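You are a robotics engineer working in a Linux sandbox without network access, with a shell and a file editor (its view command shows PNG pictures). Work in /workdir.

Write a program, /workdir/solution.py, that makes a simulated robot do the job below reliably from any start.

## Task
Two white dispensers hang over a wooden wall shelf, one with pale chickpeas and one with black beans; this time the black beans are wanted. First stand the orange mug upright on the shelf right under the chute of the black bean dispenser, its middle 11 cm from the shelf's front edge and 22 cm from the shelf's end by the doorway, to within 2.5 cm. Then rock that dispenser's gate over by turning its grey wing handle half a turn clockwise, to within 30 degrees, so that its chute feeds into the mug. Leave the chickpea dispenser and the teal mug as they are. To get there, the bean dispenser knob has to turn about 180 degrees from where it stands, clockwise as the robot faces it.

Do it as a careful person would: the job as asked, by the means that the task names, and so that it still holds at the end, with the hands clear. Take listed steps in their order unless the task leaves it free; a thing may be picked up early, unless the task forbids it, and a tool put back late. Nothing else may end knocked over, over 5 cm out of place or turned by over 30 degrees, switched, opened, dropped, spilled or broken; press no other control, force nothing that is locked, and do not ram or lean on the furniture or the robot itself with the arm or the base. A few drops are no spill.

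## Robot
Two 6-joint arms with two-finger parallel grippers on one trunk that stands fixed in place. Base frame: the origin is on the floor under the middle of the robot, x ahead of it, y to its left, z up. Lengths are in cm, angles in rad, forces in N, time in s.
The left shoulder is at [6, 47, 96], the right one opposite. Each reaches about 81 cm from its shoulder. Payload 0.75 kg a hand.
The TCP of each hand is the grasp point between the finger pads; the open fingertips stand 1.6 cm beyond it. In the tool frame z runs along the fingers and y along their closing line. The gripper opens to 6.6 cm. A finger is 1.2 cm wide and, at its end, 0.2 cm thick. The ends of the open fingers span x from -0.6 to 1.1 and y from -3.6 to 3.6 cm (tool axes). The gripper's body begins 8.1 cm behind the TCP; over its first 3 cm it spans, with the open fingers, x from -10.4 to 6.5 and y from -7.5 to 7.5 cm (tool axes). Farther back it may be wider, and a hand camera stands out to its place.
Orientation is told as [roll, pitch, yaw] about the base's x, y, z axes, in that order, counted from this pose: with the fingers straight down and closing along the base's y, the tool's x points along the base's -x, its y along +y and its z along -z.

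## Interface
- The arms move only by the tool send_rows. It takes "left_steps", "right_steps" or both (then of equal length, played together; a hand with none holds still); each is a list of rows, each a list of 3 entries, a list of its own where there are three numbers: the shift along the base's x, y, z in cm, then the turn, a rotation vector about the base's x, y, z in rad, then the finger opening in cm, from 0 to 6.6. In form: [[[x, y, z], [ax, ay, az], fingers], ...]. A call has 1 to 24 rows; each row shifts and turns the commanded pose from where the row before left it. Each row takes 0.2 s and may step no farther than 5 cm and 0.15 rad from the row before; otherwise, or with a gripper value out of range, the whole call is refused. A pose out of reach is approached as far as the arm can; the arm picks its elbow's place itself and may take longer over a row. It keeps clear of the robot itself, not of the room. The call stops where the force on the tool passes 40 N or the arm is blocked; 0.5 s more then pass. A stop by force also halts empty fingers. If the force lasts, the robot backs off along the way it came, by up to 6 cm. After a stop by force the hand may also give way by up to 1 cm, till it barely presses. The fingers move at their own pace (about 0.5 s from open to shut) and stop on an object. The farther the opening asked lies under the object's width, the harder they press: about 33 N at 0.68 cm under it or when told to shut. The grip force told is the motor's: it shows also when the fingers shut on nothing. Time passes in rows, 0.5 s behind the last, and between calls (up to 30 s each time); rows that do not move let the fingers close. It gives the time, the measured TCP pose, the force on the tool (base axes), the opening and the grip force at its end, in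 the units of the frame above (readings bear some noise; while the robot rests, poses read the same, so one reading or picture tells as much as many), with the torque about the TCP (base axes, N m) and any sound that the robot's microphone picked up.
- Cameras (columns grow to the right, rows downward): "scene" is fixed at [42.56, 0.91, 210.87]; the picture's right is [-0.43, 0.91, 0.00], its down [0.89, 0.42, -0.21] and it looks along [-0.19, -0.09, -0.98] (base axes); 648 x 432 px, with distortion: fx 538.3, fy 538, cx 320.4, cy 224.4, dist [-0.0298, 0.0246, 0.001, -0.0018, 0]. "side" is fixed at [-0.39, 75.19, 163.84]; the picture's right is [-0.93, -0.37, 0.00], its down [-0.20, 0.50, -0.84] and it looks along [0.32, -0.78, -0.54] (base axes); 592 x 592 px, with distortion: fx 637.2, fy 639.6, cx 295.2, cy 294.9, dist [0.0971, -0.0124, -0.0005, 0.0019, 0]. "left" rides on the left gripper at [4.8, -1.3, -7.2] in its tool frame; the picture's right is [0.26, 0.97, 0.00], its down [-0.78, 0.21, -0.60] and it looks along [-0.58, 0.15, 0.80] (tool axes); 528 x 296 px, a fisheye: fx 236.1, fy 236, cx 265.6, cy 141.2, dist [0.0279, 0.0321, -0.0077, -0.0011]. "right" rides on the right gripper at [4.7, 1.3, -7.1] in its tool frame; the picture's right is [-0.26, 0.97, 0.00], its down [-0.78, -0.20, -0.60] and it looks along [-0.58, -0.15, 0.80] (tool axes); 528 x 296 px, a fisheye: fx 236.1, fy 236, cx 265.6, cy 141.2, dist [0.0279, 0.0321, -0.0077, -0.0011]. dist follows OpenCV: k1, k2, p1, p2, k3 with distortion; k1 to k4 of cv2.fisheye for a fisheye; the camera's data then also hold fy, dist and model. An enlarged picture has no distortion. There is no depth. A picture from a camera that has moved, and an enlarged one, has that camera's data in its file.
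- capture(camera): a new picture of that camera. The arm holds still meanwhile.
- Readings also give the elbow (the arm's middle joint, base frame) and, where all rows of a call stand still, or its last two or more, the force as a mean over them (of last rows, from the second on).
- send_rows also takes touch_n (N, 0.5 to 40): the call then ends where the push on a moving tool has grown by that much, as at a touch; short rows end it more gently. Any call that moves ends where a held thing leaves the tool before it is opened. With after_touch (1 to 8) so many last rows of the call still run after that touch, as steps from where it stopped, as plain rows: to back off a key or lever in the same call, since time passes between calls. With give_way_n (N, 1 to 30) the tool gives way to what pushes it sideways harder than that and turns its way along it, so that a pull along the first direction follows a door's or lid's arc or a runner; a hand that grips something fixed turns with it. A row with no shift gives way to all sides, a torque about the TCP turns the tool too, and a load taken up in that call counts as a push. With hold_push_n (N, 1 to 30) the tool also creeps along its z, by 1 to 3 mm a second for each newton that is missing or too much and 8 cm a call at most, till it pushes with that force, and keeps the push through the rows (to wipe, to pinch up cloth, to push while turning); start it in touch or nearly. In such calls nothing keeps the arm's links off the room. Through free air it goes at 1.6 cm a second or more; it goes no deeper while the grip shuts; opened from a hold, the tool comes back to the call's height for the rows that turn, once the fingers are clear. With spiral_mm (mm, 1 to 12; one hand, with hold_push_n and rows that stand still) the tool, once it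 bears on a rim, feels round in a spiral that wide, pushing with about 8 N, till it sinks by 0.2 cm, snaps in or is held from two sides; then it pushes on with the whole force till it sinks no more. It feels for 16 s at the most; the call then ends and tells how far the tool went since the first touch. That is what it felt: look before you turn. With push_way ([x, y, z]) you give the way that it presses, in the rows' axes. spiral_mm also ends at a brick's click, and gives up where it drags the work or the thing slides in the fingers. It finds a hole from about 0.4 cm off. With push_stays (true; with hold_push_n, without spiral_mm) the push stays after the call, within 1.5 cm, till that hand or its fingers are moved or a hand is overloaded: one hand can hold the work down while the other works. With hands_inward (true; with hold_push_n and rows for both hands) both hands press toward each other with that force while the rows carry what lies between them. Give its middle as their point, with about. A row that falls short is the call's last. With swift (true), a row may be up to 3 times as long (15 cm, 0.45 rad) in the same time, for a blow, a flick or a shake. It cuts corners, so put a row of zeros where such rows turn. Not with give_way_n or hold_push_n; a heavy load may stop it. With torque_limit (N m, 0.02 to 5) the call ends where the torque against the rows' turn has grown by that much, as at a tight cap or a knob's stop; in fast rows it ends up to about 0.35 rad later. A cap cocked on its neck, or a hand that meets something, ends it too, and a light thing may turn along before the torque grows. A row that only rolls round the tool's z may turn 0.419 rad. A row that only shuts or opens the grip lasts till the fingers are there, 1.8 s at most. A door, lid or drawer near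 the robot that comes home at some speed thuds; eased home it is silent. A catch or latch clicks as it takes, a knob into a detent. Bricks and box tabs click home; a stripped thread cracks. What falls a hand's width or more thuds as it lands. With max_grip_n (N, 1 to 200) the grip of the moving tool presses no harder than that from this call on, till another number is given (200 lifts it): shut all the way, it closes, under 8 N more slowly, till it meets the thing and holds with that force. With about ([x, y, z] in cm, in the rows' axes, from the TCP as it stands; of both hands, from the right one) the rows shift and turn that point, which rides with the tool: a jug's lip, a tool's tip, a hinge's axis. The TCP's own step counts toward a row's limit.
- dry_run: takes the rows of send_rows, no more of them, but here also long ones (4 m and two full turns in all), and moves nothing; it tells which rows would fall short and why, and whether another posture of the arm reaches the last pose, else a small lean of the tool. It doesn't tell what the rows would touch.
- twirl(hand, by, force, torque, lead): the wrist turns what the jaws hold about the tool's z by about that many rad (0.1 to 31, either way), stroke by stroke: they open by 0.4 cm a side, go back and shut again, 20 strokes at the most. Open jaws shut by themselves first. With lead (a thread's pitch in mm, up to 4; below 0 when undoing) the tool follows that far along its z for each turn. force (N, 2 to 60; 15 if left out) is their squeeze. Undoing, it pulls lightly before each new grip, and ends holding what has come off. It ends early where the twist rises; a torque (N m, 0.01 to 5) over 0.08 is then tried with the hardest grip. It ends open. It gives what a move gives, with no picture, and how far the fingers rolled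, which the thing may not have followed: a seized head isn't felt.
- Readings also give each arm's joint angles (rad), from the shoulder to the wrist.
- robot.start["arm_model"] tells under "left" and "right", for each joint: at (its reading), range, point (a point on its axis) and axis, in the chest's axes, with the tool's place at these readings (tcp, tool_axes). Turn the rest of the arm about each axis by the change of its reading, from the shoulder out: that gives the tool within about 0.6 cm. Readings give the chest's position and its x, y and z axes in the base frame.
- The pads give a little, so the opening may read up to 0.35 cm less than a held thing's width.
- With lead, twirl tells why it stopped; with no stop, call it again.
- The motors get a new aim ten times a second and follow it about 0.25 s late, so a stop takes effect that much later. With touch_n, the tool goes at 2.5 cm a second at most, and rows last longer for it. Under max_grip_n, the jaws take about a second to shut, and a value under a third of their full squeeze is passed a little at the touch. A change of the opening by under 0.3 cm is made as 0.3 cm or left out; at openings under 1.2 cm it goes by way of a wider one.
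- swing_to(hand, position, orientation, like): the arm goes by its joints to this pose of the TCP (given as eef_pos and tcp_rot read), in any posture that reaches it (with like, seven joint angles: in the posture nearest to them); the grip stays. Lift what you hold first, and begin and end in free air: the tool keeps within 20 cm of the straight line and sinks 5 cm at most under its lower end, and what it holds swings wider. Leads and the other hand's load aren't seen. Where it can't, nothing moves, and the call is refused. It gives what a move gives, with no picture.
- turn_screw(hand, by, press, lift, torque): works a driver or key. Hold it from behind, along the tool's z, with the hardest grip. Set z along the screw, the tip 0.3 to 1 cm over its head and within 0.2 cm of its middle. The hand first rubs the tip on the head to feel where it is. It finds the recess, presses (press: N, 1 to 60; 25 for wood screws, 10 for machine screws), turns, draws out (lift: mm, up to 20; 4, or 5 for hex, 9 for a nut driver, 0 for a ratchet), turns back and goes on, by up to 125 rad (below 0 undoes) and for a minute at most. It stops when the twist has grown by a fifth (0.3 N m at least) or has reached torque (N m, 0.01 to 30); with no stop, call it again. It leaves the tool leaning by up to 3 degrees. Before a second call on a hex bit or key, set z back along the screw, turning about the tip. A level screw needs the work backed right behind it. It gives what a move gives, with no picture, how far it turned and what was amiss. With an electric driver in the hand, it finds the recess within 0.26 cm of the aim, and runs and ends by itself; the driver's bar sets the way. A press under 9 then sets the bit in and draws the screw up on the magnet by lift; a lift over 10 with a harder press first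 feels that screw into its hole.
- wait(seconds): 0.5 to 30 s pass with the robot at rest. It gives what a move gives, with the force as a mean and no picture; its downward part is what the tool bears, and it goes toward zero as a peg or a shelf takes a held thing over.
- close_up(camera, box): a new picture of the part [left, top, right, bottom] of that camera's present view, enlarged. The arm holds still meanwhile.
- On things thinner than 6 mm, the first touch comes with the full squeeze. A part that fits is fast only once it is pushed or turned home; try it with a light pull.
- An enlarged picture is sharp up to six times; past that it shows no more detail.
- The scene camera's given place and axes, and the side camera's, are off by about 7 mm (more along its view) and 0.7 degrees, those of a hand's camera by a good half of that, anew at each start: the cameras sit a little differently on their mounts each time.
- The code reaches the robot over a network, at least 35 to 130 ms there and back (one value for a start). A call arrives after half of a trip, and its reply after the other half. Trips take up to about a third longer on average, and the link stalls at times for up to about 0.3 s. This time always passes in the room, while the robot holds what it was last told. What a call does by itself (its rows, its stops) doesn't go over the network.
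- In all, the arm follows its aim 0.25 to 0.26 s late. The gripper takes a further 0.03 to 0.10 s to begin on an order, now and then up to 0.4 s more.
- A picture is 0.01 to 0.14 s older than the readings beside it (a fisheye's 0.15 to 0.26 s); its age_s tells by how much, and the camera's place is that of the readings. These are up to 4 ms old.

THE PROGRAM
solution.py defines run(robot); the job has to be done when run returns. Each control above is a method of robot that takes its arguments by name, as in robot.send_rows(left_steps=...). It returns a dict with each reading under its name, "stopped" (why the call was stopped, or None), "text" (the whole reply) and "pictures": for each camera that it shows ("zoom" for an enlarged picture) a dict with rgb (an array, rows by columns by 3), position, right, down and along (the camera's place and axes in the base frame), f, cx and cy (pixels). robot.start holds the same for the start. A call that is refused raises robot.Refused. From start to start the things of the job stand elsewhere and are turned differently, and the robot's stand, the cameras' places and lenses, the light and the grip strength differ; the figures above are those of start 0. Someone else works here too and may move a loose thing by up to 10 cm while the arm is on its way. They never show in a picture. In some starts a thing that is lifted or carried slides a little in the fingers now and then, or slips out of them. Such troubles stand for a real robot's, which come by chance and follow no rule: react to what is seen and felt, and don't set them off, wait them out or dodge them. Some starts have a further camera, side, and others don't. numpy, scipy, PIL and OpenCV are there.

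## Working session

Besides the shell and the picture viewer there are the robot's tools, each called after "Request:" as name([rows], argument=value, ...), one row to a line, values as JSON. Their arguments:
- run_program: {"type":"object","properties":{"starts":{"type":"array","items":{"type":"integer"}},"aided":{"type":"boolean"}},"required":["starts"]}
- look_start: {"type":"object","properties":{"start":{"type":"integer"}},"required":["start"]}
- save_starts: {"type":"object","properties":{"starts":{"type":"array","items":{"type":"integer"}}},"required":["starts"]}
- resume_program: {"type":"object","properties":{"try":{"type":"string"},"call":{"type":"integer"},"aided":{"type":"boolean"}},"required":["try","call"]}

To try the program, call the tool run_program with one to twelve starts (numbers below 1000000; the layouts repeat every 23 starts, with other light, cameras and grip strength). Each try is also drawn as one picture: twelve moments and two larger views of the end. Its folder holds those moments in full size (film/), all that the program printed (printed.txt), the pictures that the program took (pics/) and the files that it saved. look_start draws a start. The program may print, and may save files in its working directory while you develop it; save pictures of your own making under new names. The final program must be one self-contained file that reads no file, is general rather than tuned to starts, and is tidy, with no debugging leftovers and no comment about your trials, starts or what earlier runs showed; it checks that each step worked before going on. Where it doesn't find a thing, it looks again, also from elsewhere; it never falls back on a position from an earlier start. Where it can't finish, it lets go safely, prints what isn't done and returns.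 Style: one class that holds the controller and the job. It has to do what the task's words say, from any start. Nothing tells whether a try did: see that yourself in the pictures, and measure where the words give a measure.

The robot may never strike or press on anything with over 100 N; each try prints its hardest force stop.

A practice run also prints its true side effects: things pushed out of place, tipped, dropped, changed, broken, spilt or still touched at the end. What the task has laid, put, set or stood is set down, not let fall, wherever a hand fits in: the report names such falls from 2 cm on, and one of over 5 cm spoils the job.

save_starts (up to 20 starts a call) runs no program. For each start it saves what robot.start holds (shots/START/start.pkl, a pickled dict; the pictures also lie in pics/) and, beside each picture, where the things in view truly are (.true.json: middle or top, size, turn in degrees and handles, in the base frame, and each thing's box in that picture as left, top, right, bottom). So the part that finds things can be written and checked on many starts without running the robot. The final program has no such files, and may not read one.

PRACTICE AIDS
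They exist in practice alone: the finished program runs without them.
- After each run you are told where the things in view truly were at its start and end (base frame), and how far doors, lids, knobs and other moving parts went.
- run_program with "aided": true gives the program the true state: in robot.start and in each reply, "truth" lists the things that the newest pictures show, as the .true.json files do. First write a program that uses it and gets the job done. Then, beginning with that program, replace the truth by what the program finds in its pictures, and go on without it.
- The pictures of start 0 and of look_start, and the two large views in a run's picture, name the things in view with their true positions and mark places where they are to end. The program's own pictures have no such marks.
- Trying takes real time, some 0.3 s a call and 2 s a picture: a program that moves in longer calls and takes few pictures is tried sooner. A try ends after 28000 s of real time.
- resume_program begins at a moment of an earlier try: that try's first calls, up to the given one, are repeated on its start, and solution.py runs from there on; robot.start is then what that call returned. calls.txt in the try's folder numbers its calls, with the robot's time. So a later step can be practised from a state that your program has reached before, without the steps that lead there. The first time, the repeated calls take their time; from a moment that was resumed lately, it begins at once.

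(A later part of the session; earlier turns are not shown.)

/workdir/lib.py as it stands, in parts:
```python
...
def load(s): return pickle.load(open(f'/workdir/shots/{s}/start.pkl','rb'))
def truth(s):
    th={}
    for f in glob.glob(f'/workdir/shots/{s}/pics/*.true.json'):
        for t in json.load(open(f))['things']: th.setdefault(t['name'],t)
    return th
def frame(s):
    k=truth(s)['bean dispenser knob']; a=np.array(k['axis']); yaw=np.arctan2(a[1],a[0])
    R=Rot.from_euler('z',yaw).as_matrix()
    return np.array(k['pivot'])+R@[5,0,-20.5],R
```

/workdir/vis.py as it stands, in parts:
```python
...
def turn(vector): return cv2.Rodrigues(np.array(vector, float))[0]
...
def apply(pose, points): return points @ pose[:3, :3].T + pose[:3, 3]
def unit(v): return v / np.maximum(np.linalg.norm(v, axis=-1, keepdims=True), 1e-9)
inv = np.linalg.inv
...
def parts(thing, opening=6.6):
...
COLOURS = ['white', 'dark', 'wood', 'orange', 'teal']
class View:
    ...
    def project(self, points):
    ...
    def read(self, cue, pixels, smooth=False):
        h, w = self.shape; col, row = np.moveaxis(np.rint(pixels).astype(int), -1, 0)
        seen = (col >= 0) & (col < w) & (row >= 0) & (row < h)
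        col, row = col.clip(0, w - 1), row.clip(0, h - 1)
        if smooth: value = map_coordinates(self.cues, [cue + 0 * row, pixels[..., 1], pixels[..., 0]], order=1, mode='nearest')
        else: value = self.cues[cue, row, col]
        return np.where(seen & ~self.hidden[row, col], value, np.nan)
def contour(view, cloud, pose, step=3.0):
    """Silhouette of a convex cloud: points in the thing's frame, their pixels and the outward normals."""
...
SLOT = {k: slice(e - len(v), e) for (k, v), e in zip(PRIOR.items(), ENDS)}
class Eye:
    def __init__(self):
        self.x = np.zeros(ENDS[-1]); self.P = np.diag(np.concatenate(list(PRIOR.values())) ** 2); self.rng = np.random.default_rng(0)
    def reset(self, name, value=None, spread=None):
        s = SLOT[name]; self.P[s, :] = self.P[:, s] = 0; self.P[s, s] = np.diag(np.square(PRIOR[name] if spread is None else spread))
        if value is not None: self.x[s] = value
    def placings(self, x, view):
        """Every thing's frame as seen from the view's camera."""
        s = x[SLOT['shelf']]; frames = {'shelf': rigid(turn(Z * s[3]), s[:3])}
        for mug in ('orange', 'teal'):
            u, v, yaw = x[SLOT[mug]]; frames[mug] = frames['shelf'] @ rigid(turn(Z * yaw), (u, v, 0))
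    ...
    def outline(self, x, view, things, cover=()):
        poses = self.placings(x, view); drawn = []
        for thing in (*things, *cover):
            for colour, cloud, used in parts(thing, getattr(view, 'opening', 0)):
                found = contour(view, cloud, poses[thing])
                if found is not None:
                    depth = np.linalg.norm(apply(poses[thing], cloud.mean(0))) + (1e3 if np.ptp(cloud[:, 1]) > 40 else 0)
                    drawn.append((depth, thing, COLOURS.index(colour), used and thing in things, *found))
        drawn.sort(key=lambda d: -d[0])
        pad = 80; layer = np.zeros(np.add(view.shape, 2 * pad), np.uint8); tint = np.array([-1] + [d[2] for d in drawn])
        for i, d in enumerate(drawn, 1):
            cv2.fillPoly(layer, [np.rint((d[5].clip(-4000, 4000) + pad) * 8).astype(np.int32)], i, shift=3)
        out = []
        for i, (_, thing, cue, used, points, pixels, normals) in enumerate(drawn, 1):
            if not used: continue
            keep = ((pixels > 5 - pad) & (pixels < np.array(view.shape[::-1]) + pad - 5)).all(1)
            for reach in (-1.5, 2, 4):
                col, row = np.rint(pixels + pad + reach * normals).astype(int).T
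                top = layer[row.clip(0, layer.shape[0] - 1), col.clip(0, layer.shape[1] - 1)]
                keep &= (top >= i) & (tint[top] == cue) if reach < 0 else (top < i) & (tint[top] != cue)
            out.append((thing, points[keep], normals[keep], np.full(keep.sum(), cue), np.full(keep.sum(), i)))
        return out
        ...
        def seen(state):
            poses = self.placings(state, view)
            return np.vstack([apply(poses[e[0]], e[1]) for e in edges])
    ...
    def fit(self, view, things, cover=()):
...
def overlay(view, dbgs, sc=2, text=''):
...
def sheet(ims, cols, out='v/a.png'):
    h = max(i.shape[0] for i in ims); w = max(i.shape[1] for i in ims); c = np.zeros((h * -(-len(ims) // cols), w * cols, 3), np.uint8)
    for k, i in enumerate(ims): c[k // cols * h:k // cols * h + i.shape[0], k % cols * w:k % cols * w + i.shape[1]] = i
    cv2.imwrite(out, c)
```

View /workdir/v/a.png

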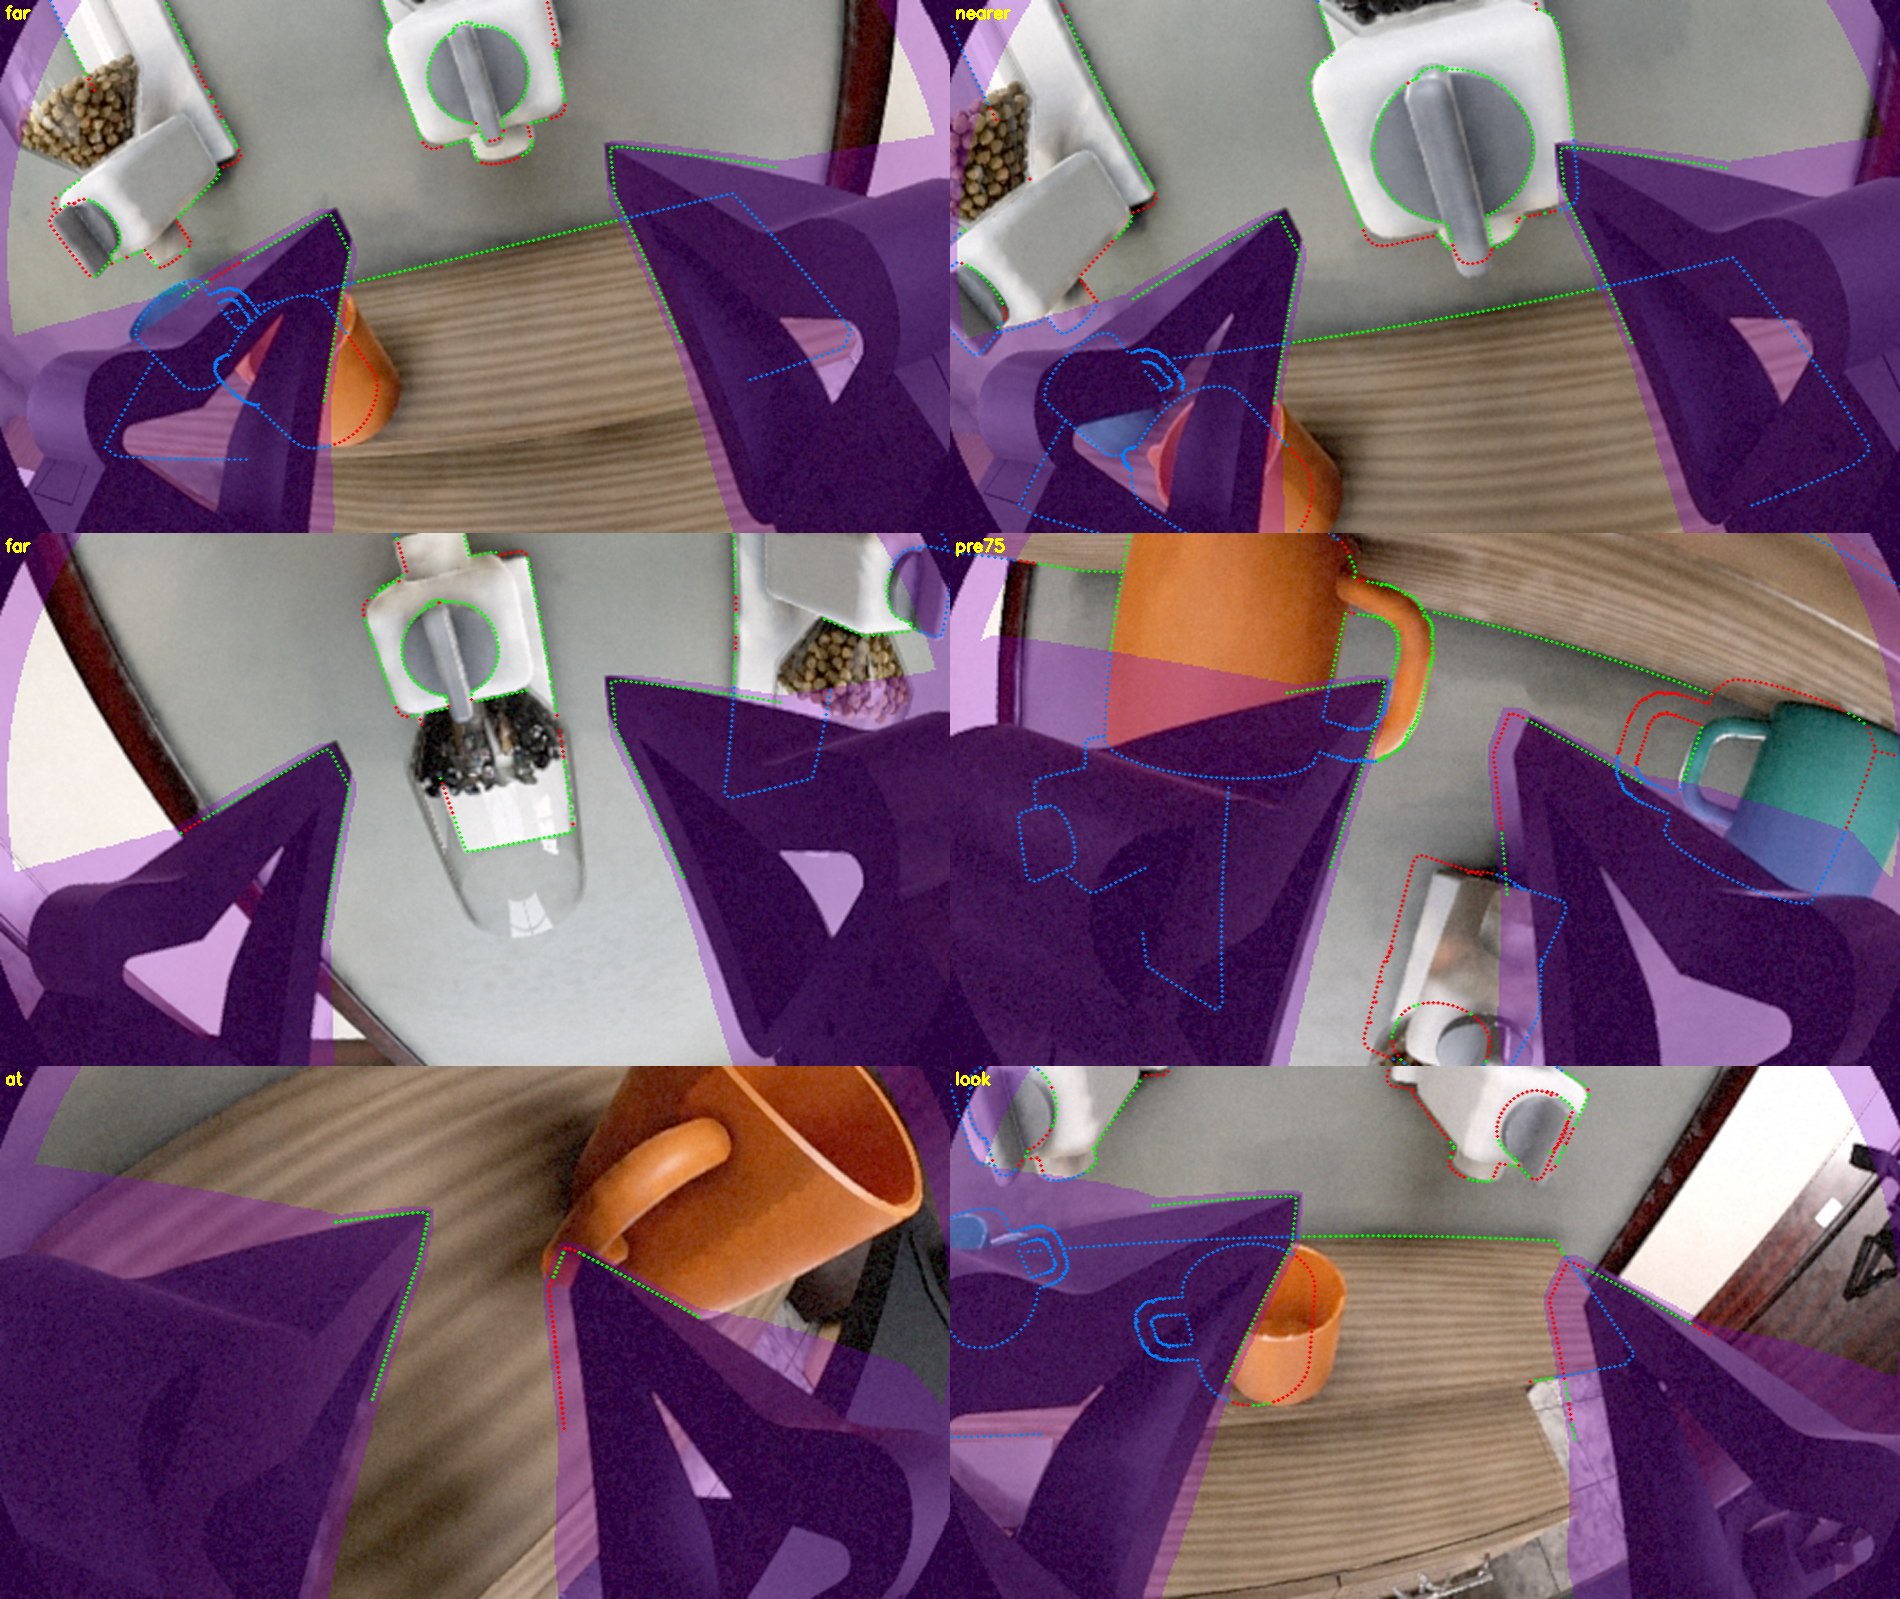

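```bash
cd /workdir; cat > vis2.py <<'EOF'
from vis import *
def grid(*axes): return np.array(np.meshgrid(*axes, indexing='ij'), float).reshape(len(axes), -1).T
def landmarks():
    pairs = []
    for v, s in itertools.product((0, 30), (-1, 1)):
        pairs += [('white', (8, v + 4 * s, z), (9, v + 9 * s, z)) for z in (32, 38, 44)] + [('white', (8, v + 3 * s, 44), (9, v + 3 * s, 52))]
    for u, v in ((0, 0), (2.5, 0), (-2.5, 0), (0, 2.5), (0, -2.5)):
        pairs += [('dark', (u, v, 27.5), other) for other in ((u, 30 + v, 27.5), (9, 4 * v + 5 * u, 50), (-7, -12 + v, 0))]
        pairs += [('wood', (u, 30 + v, 27.5), (9, 15 + v, 27.5))]
    pairs += [('wood', (u, v, 0), (9, v, 9)) for v in (-18, -10, 8, 15, 22, 40, 46) for u in (-8, 3)]
    pairs += [('wood', (u, v, 0), (u, out, 0)) for u in (-8, -2, 4) for v, out in ((-19, -26), (47, 54))]
    colours, inner, outer = zip(*pairs)
    return np.array([COLOURS.index(c) for c in colours]), np.array([inner, outer], float)
class Eye2(Eye):
    def find_shelf(self, views):
        cue, points = landmarks(); spots = grid(np.arange(25, 85, 2.0), np.arange(-90, 60, 2.0), [96]); yaws = np.radians(np.arange(-90, 91, 5))
        score = np.zeros((len(yaws), len(spots)))
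        for view in views:
            back = inv(view.pose)
            for i, yaw in enumerate(yaws):
                inner, outer = view.read(cue, view.project(apply(back, (points @ turn(Z * yaw).T)[:, None] + spots[:, None])))
                score[i] += np.nansum(np.tanh(inner - outer), 1)
        i, j = np.unravel_index(score.argmax(), score.shape)
        far = np.linalg.norm(spots - spots[j], axis=1) > 10
        return [*spots[j], yaws[i]], score[i, j], score[:, far].max()
EOF
cat > t2.py <<'EOF'
from vis2 import *
import lib,time,sys
np.set_printoptions(precision=1,suppress=True,linewidth=200)
for s in range(0,40):
    d=lib.load(s);o,F=lib.frame(s);yaw=np.arctan2(F[1,0],F[0,0]);e=Eye2();t0=time.time()
    v=View('scene',d['pictures']['scene'],d);x,sc,sc2=e.find_shelf([v]);e.reset('shelf',x,[2.5,2.5,.3,.07])
    q,n,e.x,e.P=e.fit(v,['shelf'])
    print(s,(np.array(x)-[*o,yaw])*[1,1,1,57],round(sc),round(sc2),'|',round(q,2),n,(e.x[:4]-[*o,yaw])*[1,1,1,57],np.sqrt(np.diag(e.P)[:4])*[1,1,1,57],round(time.time()-t0,1))
EOF
python t2.py
```

```text
0 [-0.4 -3.   0.   0. ] 38 23 | 0.65 200 [-0.7 -0.6 -0.1 -1.1] [0.5 0.5 0.3 0.6] 0.7
1 [-1.4  2.   0.   0. ] 49 29 | 0.83 376 [-0.  -0.   0.1 -0.2] [0.6 0.7 0.3 0.6] 1.1
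2 [-0.4  3.   0.  -5. ] 45 30 | 0.71 272 [-0.3  1.3 -0.  -0. ] [0.5 0.6 0.3 0.6] 1.0
3 [-1.4 -2.   0.   0. ] 39 28 | 0.76 315 [ 0.5 -0.6  0.  -0.5] [0.6 0.7 0.3 0.6] 1.1
4 [-1.4 -1.   0.   0. ] 48 30 | 0.79 294 [-0.9 -0.9 -0.  -0.4] [0.6 0.5 0.3 0.6] 1.0
5 [-0.4 -1.   0.   0. ] 46 26 | 0.72 316 [ 0.2 -0.1 -0.1  0.4] [0.6 0.6 0.3 0.6] 0.8
6 [-1.4  0.   0.   0. ] 35 28 | 0.73 307 [0.  0.7 0.1 0.2] [0.5 0.6 0.3 0.6] 0.6
7 [ 0.6 -1.   0.   0. ] 43 33 | 0.66 224 [ 0.  -0.4 -0.  -0.6] [0.5 0.6 0.3 0.6] 0.6
8 [-0.4 -1.   0.   0. ] 46 31 | 0.72 310 [ 0.  -0.5  0.  -0.1] [0.7 0.6 0.3 0.6] 0.6
9 [-2.4  1.   0.   0. ] 43 31 | 0.79 366 [ 0.3  1.1 -0.  -0. ] [0.6 0.7 0.3 0.6] 1.3
10 [ 0.6 -1.   0.   0. ] 45 30 | 0.81 351 [ 0.2 -0.4 -0.1 -0.6] [0.6 0.7 0.3 0.6] 1.0
11 [-0.6 -1.9  0.   5. ] 48 30 | 0.8 318 [ 0.5 -0.1  0.   0.2] [0.6 0.8 0.3 0.6] 1.2
12 [-0.6 -2.4  0.   0. ] 39 33 | 0.74 250 [-0.7 -1.5  0.  -0. ] [0.9 0.6 0.3 0.6] 0.8
13 [ 0.6  0.   0.  -5. ] 47 29 | 0.73 317 [ 0.1 -0.1  0.1 -0. ] [0.6 0.5 0.3 0.6] 0.7
14 [-0.4  1.   0.  -5. ] 44 31 | 0.67 309 [ 0.4  0.4  0.1 -0.2] [0.5 0.6 0.3 0.6] 0.6
15 [-0.6  0.1  0.  -5. ] 41 29 | 0.7 270 [-0.6  0.1 -0.  -0.7] [0.6 0.6 0.3 0.6] 0.8
16 [-0.4 -2.   0.   0. ] 48 29 | 0.7 301 [-0.7  0.4 -0.1 -0.1] [0.6 0.5 0.3 0.6] 0.9
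17 [-1.4  0.   0.   0. ] 38 28 | 0.65 218 [-0.1  0.5 -0.   0.2] [0.5 0.5 0.3 0.6] 1.2
18 [-0.4  3.   0.   0. ] 51 32 | 0.64 261 [-0.7  0.9 -0.1 -0.1] [0.5 0.5 0.3 0.6] 0.9
19 [0.6 2.  0.  0. ] 51 28 | 0.74 305 [ 0.2  0.9  0.  -0.1] [0.5 0.5 0.3 0.6] 0.6
20 [0.6 2.  0.  0. ] 50 29 | 0.69 277 [-0.2  0.2  0.1 -0.2] [0.5 0.6 0.3 0.6] 0.6
21 [ 2.6 -2.   0.   5. ] 39 30 | 0.73 293 [ 0.5  0.2  0.2 -0.5] [0.6 0.7 0.3 0.6] 0.6
22 [-3.4  1.   0.  -5. ] 42 28 | 0.65 305 [-1.4 -0.2 -0.   0.1] [0.6 0.6 0.3 0.6] 0.9
23 [-2.4 -1.   0.   0. ] 43 29 | 0.73 329 [-1.2  0.1  0.  -0.6] [0.7 0.6 0.3 0.6] 1.0
24 [0.6 2.  0.  0. ] 51 32 | 0.72 287 [-0.1  1.1  0.1  0.7] [0.5 0.6 0.3 0.6] 0.9
25 [1.6 3.  0.  0. ] 50 29 | 0.72 283 [-0.2  1.6  0.1 -0.1] [0.5 0.5 0.3 0.6] 1.0
26 [0.6 0.  0.  0. ] 49 28 | 0.64 315 [ 0.6 -0.1  0.  -0.6] [0.5 0.6 0.3 0.6] 1.0
27 [0.6 1.  0.  0. ] 42 30 | 0.75 325 [ 1.   0.  -0.1 -0. ] [0.6 0.6 0.3 0.6] 1.1
28 [-2.4 -1.   0.   0. ] 47 27 | 0.74 355 [ 0.6  0.2 -0.2 -0.5] [0.6 0.7 0.3 0.6] 1.0
29 [-1.4  2.   0.   0. ] 41 26 | 0.8 335 [-0.3  0.7  0.2 -0.5] [0.6 0.7 0.3 0.6] 1.1
30 [0.6 1.  0.  0. ] 50 36 | 0.68 258 [-0.5  0.9 -0.1 -1.1] [0.5 0.5 0.3 0.6] 0.9
31 [-0.4 -1.   0.  -5. ] 36 30 | 0.71 273 [ 1.7  0.2 -0.  -0.2] [0.6 0.6 0.3 0.6] 1.0
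32 [-0.4 -1.   0.   5. ] 41 28 | 0.81 365 [ 0.4  0.4 -0.  -0.7] [0.6 0.7 0.3 0.6] 0.7
33 [-1.4 -3.   0.   0. ] 50 28 | 0.75 272 [-1.  -1.1  0.1  0.4] [0.6 0.5 0.3 0.6] 0.8
34 [-0.6  0.1  0.   0. ] 47 27 | 0.64 219 [-0.7  0.  -0.2 -0.3] [0.6 0.6 0.3 0.6] 0.6
35 [ 1.4  1.6  0.  -5. ] 51 33 | 0.78 319 [ 0.1  0.3  0.1 -0.4] [0.8 0.7 0.3 0.6] 0.7
36 [-1.4  0.   0.   0. ] 46 29 | 0.71 306 [ 0.3 -0.1 -0.1  0.1] [0.6 0.6 0.3 0.6] 0.6
37 [-2.4  1.   0.   0. ] 41 28 | 0.82 357 [ 0.7  0.1 -0.1  0. ] [0.6 0.7 0.3 0.6] 0.7
38 [-0.6  0.1  0.   0. ] 53 31 | 0.76 327 [ 0.3 -0.6 -0.  -0.1] [0.6 0.5 0.3 0.6] 0.6
39 [1.6 2.  0.  0. ] 42 28 | 0.67 315 [ 0.5  0.6 -0.1  0.6] [0.5 0.6 0.3 0.6] 1.1
```

```bash
cd /workdir; python - <<'EOF'
import re
s=open('vis.py').read()
s=s.replace("""            for colour, cloud, used in parts(thing, getattr(view, 'opening', 0)):
""","""            for colour, cloud, used in parts(thing, getattr(view, 'opening', 0))[:1 if self.bare and thing in ('orange', 'teal') else None]:
""").replace("class Eye:\n","class Eye:\n    bare = False\n")
open('vis.py','w').write(s)
EOF
cat >> vis2.py <<'EOF'
    def tinted(self, view, mug, points):
        """+1 where the points (camera frame) show the mug's colour, -1 where not, 0 where they cannot be seen."""
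        return np.nan_to_num(np.tanh(2 * (view.read(COLOURS.index(mug), view.project(points)) - {'orange': 2.1, 'teal': 1.2}[mug])))
    def covered(self, view, clouds, thing):
        pose = self.placings(self.x, view)[thing]; m = np.zeros(view.shape, np.uint8)
        for cloud in clouds:
            found = contour(view, cloud, pose)
            if found is not None: cv2.fillPoly(m, [np.rint(found[1].clip(-4000, 4000)).astype(np.int32)], 1)
        return m > 0
    def find_mug(self, mug, views):
        spots = grid(np.arange(-10, 5.1, 0.7), np.arange(-20, 48, 0.7), [4.25]); score = np.zeros(len(spots))
        a = np.radians(np.arange(0, 360, 20))[:, None, None]
        for view in views:
            pose = self.placings(self.x, view)['shelf']; ray = unit(spots - inv(pose)[:3, 3])
            across = unit(np.cross(ray, Z)); up = np.cross(across, ray)
            ring = 4.4 * np.cos(a) * across + np.sin(a) * up * (4.25 * np.abs(up[:, 2:]) + 4.4 * np.abs(ray[:, 2:]))
            for size, weight in ((0.3, 0.5), (0.6, 1), (0.85, 1), (1.3, -1)):
                score += weight * np.maximum(self.tinted(view, mug, apply(pose, spots + size * ring)), 0).mean(0)
        if score.max() < 0.4: return False
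        self.sc = score.max()
        self.reset(mug, [*spots[score.argmax(), :2], self.x[SLOT[mug]][2]], [1.2, 1.2, .2]); before = self.x.copy(), self.P.copy()
        self.bare = True
        for view in views:
            q, n, x, P = self.fit(view, [mug], ['shelf'])
            if q > .5 and n > 12: self.x, self.P = x, P
        self.bare = False
        u, v, _ = self.x[SLOT[mug]]; yaws = np.radians(np.arange(0, 360, 6)); score = np.zeros(len(yaws))
        line = np.array([c.mean(0) for _, c, _ in parts(mug)[1:]]); line = np.vstack([line, (line[1:] + line[:-1]) / 2])
        points = np.array([line @ turn(Z * yaw).T for yaw in yaws]) + [u, v, 0]
        for view in views:
            hidden = view.hidden
            view.hidden = hidden | self.covered(view, [parts(mug)[0][1] * [1.05, 1.05, 1]], mug) | self.covered(view, [c for _, c, _ in parts('shelf')[2:]], 'shelf')
            score += self.tinted(view, mug, apply(self.placings(self.x, view)['shelf'], points)).mean(1)
            view.hidden = hidden
        score = score + .5 * (np.roll(score, 1) + np.roll(score, -1))
        self.ys = score.max()
        self.x, self.P = before; self.reset(mug, [u, v, yaws[score.argmax()]], [.8, .8, .15]); self.dd = []
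        for view in views:
            q, n, x, P = self.fit(view, [mug], ['shelf']); self.dd.append((round(q, 2), int(n), self.dbg))
            if q > .5 and n > 12: self.x, self.P = x, P
        return True
EOF
cat > t3.py <<'EOF'
from vis2 import *
import lib,time,sys
np.set_printoptions(precision=1,suppress=True,linewidth=200)
ims=[];cams=sys.argv[1].split(',')
for s in range(0,40):
    d=lib.load(s);o,F=lib.frame(s);yaw=np.arctan2(F[1,0],F[0,0]);e=Eye2();t0=time.time();th=lib.truth(s)
    V=[View(c,d['pictures'][c],d) for c in cams];e.reset('shelf',[*o,yaw],[2.5,2.5,.3,.07])
    for v in V:
        q,n,x,P=e.fit(v,['shelf'])
        if q>.45:e.x,e.P=x,P
    line=f'{s} {q:.2f}'
    for m in ('orange','teal'):
        ok=e.find_mug(m,V);t=th.get(m+' beaker')
        if not ok or not t: line+=f' | {m} {ok} {bool(t)}';continue
        ty=np.radians(t['yaw'])-yaw;x=e.x[SLOT[m]];dd=(x[:2]-((np.array(t['centre'])-o)@F)[:2])@turn(Z*ty)[:2,:2]
        line+=f' | {dd} {(np.degrees(x[2]-ty)+180)%360-180:.0f} s{e.sc:.1f} y{e.ys:.1f} {[(float(a),b) for a,b,_ in e.dd]}'
        if m=='orange' and s<24:
            im=overlay(V[0],[e.dd[0][2]],4);c=((V[0].project(apply(e.placings(e.x,V[0])[m],Z*4))+.5)*4).astype(int)
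            im=np.pad(im,((200,200),(200,200),(0,0)))[c[1]+40:c[1]+360,c[0]+40:c[0]+360].copy();cv2.putText(im,str(s),(5,18),0,.6,(0,255,255),2);ims.append(im)
    print(line)
sheet(ims,6)
EOF
python t3.py scene
```

```text
0 0.64 | [-2. -1.] 4 s2.4 y-0.1 [(0.86, 123)] | teal False True
1 0.82 | [-1.9 -0.1] -4 s1.9 y0.2 [(0.89, 100)] | [-1.6  0.4] 1 s1.9 y0.3 [(0.98, 49)]
2 0.72 | [-2. -1.] 4 s2.2 y0.5 [(0.8, 73)] | [-1.6  0.3] -32 s2.3 y0.0 [(0.91, 31)]
3 0.76 | [-1.9 -0.1] -4 s2.4 y1.2 [(0.69, 94)] | [-1.9  0.4] 2 s1.0 y1.6 [(0.79, 83)]
4 0.79 | [-1.9 -0.6] 2 s2.3 y0.5 [(0.8, 67)] | [-1.5  0.9] -2 s2.3 y-0.1 [(0.73, 65)]
5 0.73 | [-1.8 -0.2] -4 s2.3 y1.2 [(0.8, 87)] | [-1.9  0.6] -39 s2.0 y0.0 [(0.95, 36)]
6 0.72 | [-2.  -0.4] -2 s2.2 y0.4 [(0.75, 79)] | [-1.7  0.3] 70 s2.3 y0.0 [(0.97, 35)]
7 0.66 | [-1.7 -1. ] 4 s2.3 y1.0 [(0.73, 72)] | teal False True
8 0.72 | [-1.8 -0.5] -2 s2.4 y0.8 [(0.77, 78)] | [-1.5  0.7] -1 s2.3 y0.2 [(0.91, 48)]
9 0.79 | [-1.9 -0.1] -4 s2.3 y0.6 [(0.88, 100)] | [-1.9  0.2] 3 s2.4 y0.9 [(0.77, 80)]
10 0.81 | [-2.  -0.5] -4 s2.1 y0.5 [(0.53, 57)] | [-1.9  0.3] 2 s2.3 y1.4 [(0.94, 102)]
11 0.80 | [-2.  -0.1] -4 s2.2 y0.6 [(0.75, 79)] | teal True False
12 0.74 | [-1.9 -0.9] 1 s2.3 y-0.0 [(0.72, 63)] | teal True False
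13 0.72 | [-1.8 -0.7] -3 s2.4 y0.0 [(0.73, 64)] | [-1.7  0.7] -1 s2.4 y1.0 [(0.87, 90)]
14 0.68 | [-1.9 -0.9] 3 s2.1 y0.4 [(0.74, 78)] | [-1.7  0.4] 70 s0.6 y0.0 [(1.0, 24)]
15 0.72 | [-1.8 -0.2] -3 s1.8 y0.0 [(0.88, 76)] | teal True False
16 0.69 | [-1.8 -0.5] -2 s2.1 y0.9 [(0.69, 64)] | teal False False
17 0.66 | [-1.9 -1.2] 4 s2.3 y-0.8 [(0.77, 96)] | teal False True
18 0.65 | [-1.8 -1.1] 5 s2.3 y1.2 [(0.72, 74)] | teal False True
19 0.72 | [-1.9 -1.2] 5 s2.4 y0.4 [(0.81, 85)] | teal False True
20 0.69 | [-1.9 -0.9] 3 s2.3 y0.1 [(0.87, 85)] | teal False True
21 0.74 | [-1.8 -0. ] -8 s2.3 y1.6 [(0.6, 68)] | [-1.6  0.5] 3 s2.2 y1.9 [(0.66, 69)]
22 0.65 | [-1.9 -0.7] 1 s2.4 y0.2 [(0.88, 93)] | teal False True
23 0.73 | [-1.6 -0.7] -1 s2.4 y-1.0 [(0.68, 70)] | [-1.7  0.3] 1 s2.4 y1.0 [(0.8, 63)]
24 0.72 | [-1.7 -0.1] -4 s2.3 y1.0 [(0.78, 72)] | [-1.7  0.3] 1 s0.5 y1.2 [(0.93, 54)]
25 0.70 | [-1.6 -1.1] 5 s2.3 y0.1 [(0.89, 93)] | teal False True
26 0.64 | [-2.  -0.5] 0 s1.3 y0.8 [(0.92, 76)] | [-1.9  0.4] 1 s1.6 y1.4 [(0.95, 80)]
27 0.75 | [-1.7 -0.9] 3 s2.3 y0.4 [(0.74, 73)] | [-1.7  0.7] -1 s2.4 y1.4 [(0.8, 66)]
28 0.74 | [-1.8 -0.2] -4 s2.3 y0.5 [(0.78, 97)] | [-1.7  0.4] 1 s2.4 y0.0 [(0.98, 42)]
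29 0.79 | [-1.9 -0.3] -2 s2.2 y0.9 [(0.83, 89)] | [-1.7  0.3] 2 s2.4 y0.3 [(1.0, 53)]
30 0.69 | [-2. -1.] 4 s2.3 y0.9 [(0.8, 82)] | teal False True
31 0.70 | [-2.1 -1. ] 3 s2.1 y0.1 [(0.87, 91)] | [-1.6  0.6] 70 s0.7 y0.0 [(0.91, 21)]
32 0.81 | [-2.1 -0.2] -1 s2.3 y1.2 [(0.75, 82)] | [-1.7  0.2] 3 s2.4 y0.5 [(0.8, 66)]
33 0.75 | [-2.1 -0.7] -1 s2.3 y0.6 [(0.75, 86)] | teal False True
34 0.64 | [-1.9 -0.9] -90 s1.4 y0.0 [(0.94, 29)] | teal True False
35 0.78 | [-1.8 -0.7] -1 s2.4 y1.3 [(0.64, 75)] | teal True False
36 0.71 | [-1.8 -0.3] -3 s2.4 y1.0 [(0.72, 73)] | [-1.9  0.4] 1 s2.2 y1.0 [(0.83, 85)]
37 0.82 | [-1.7 -0.2] -5 s2.2 y1.0 [(0.67, 75)] | [-1.7  0.3] 10 s2.5 y0.0 [(0.98, 39)]
38 0.76 | [-2.3 -1.5] 8 s2.2 y0.4 [(0.68, 61)] | teal False False
39 0.65 | [-1.8 -1.4] 10 s2.3 y0.4 [(0.84, 83)] | teal True False
```

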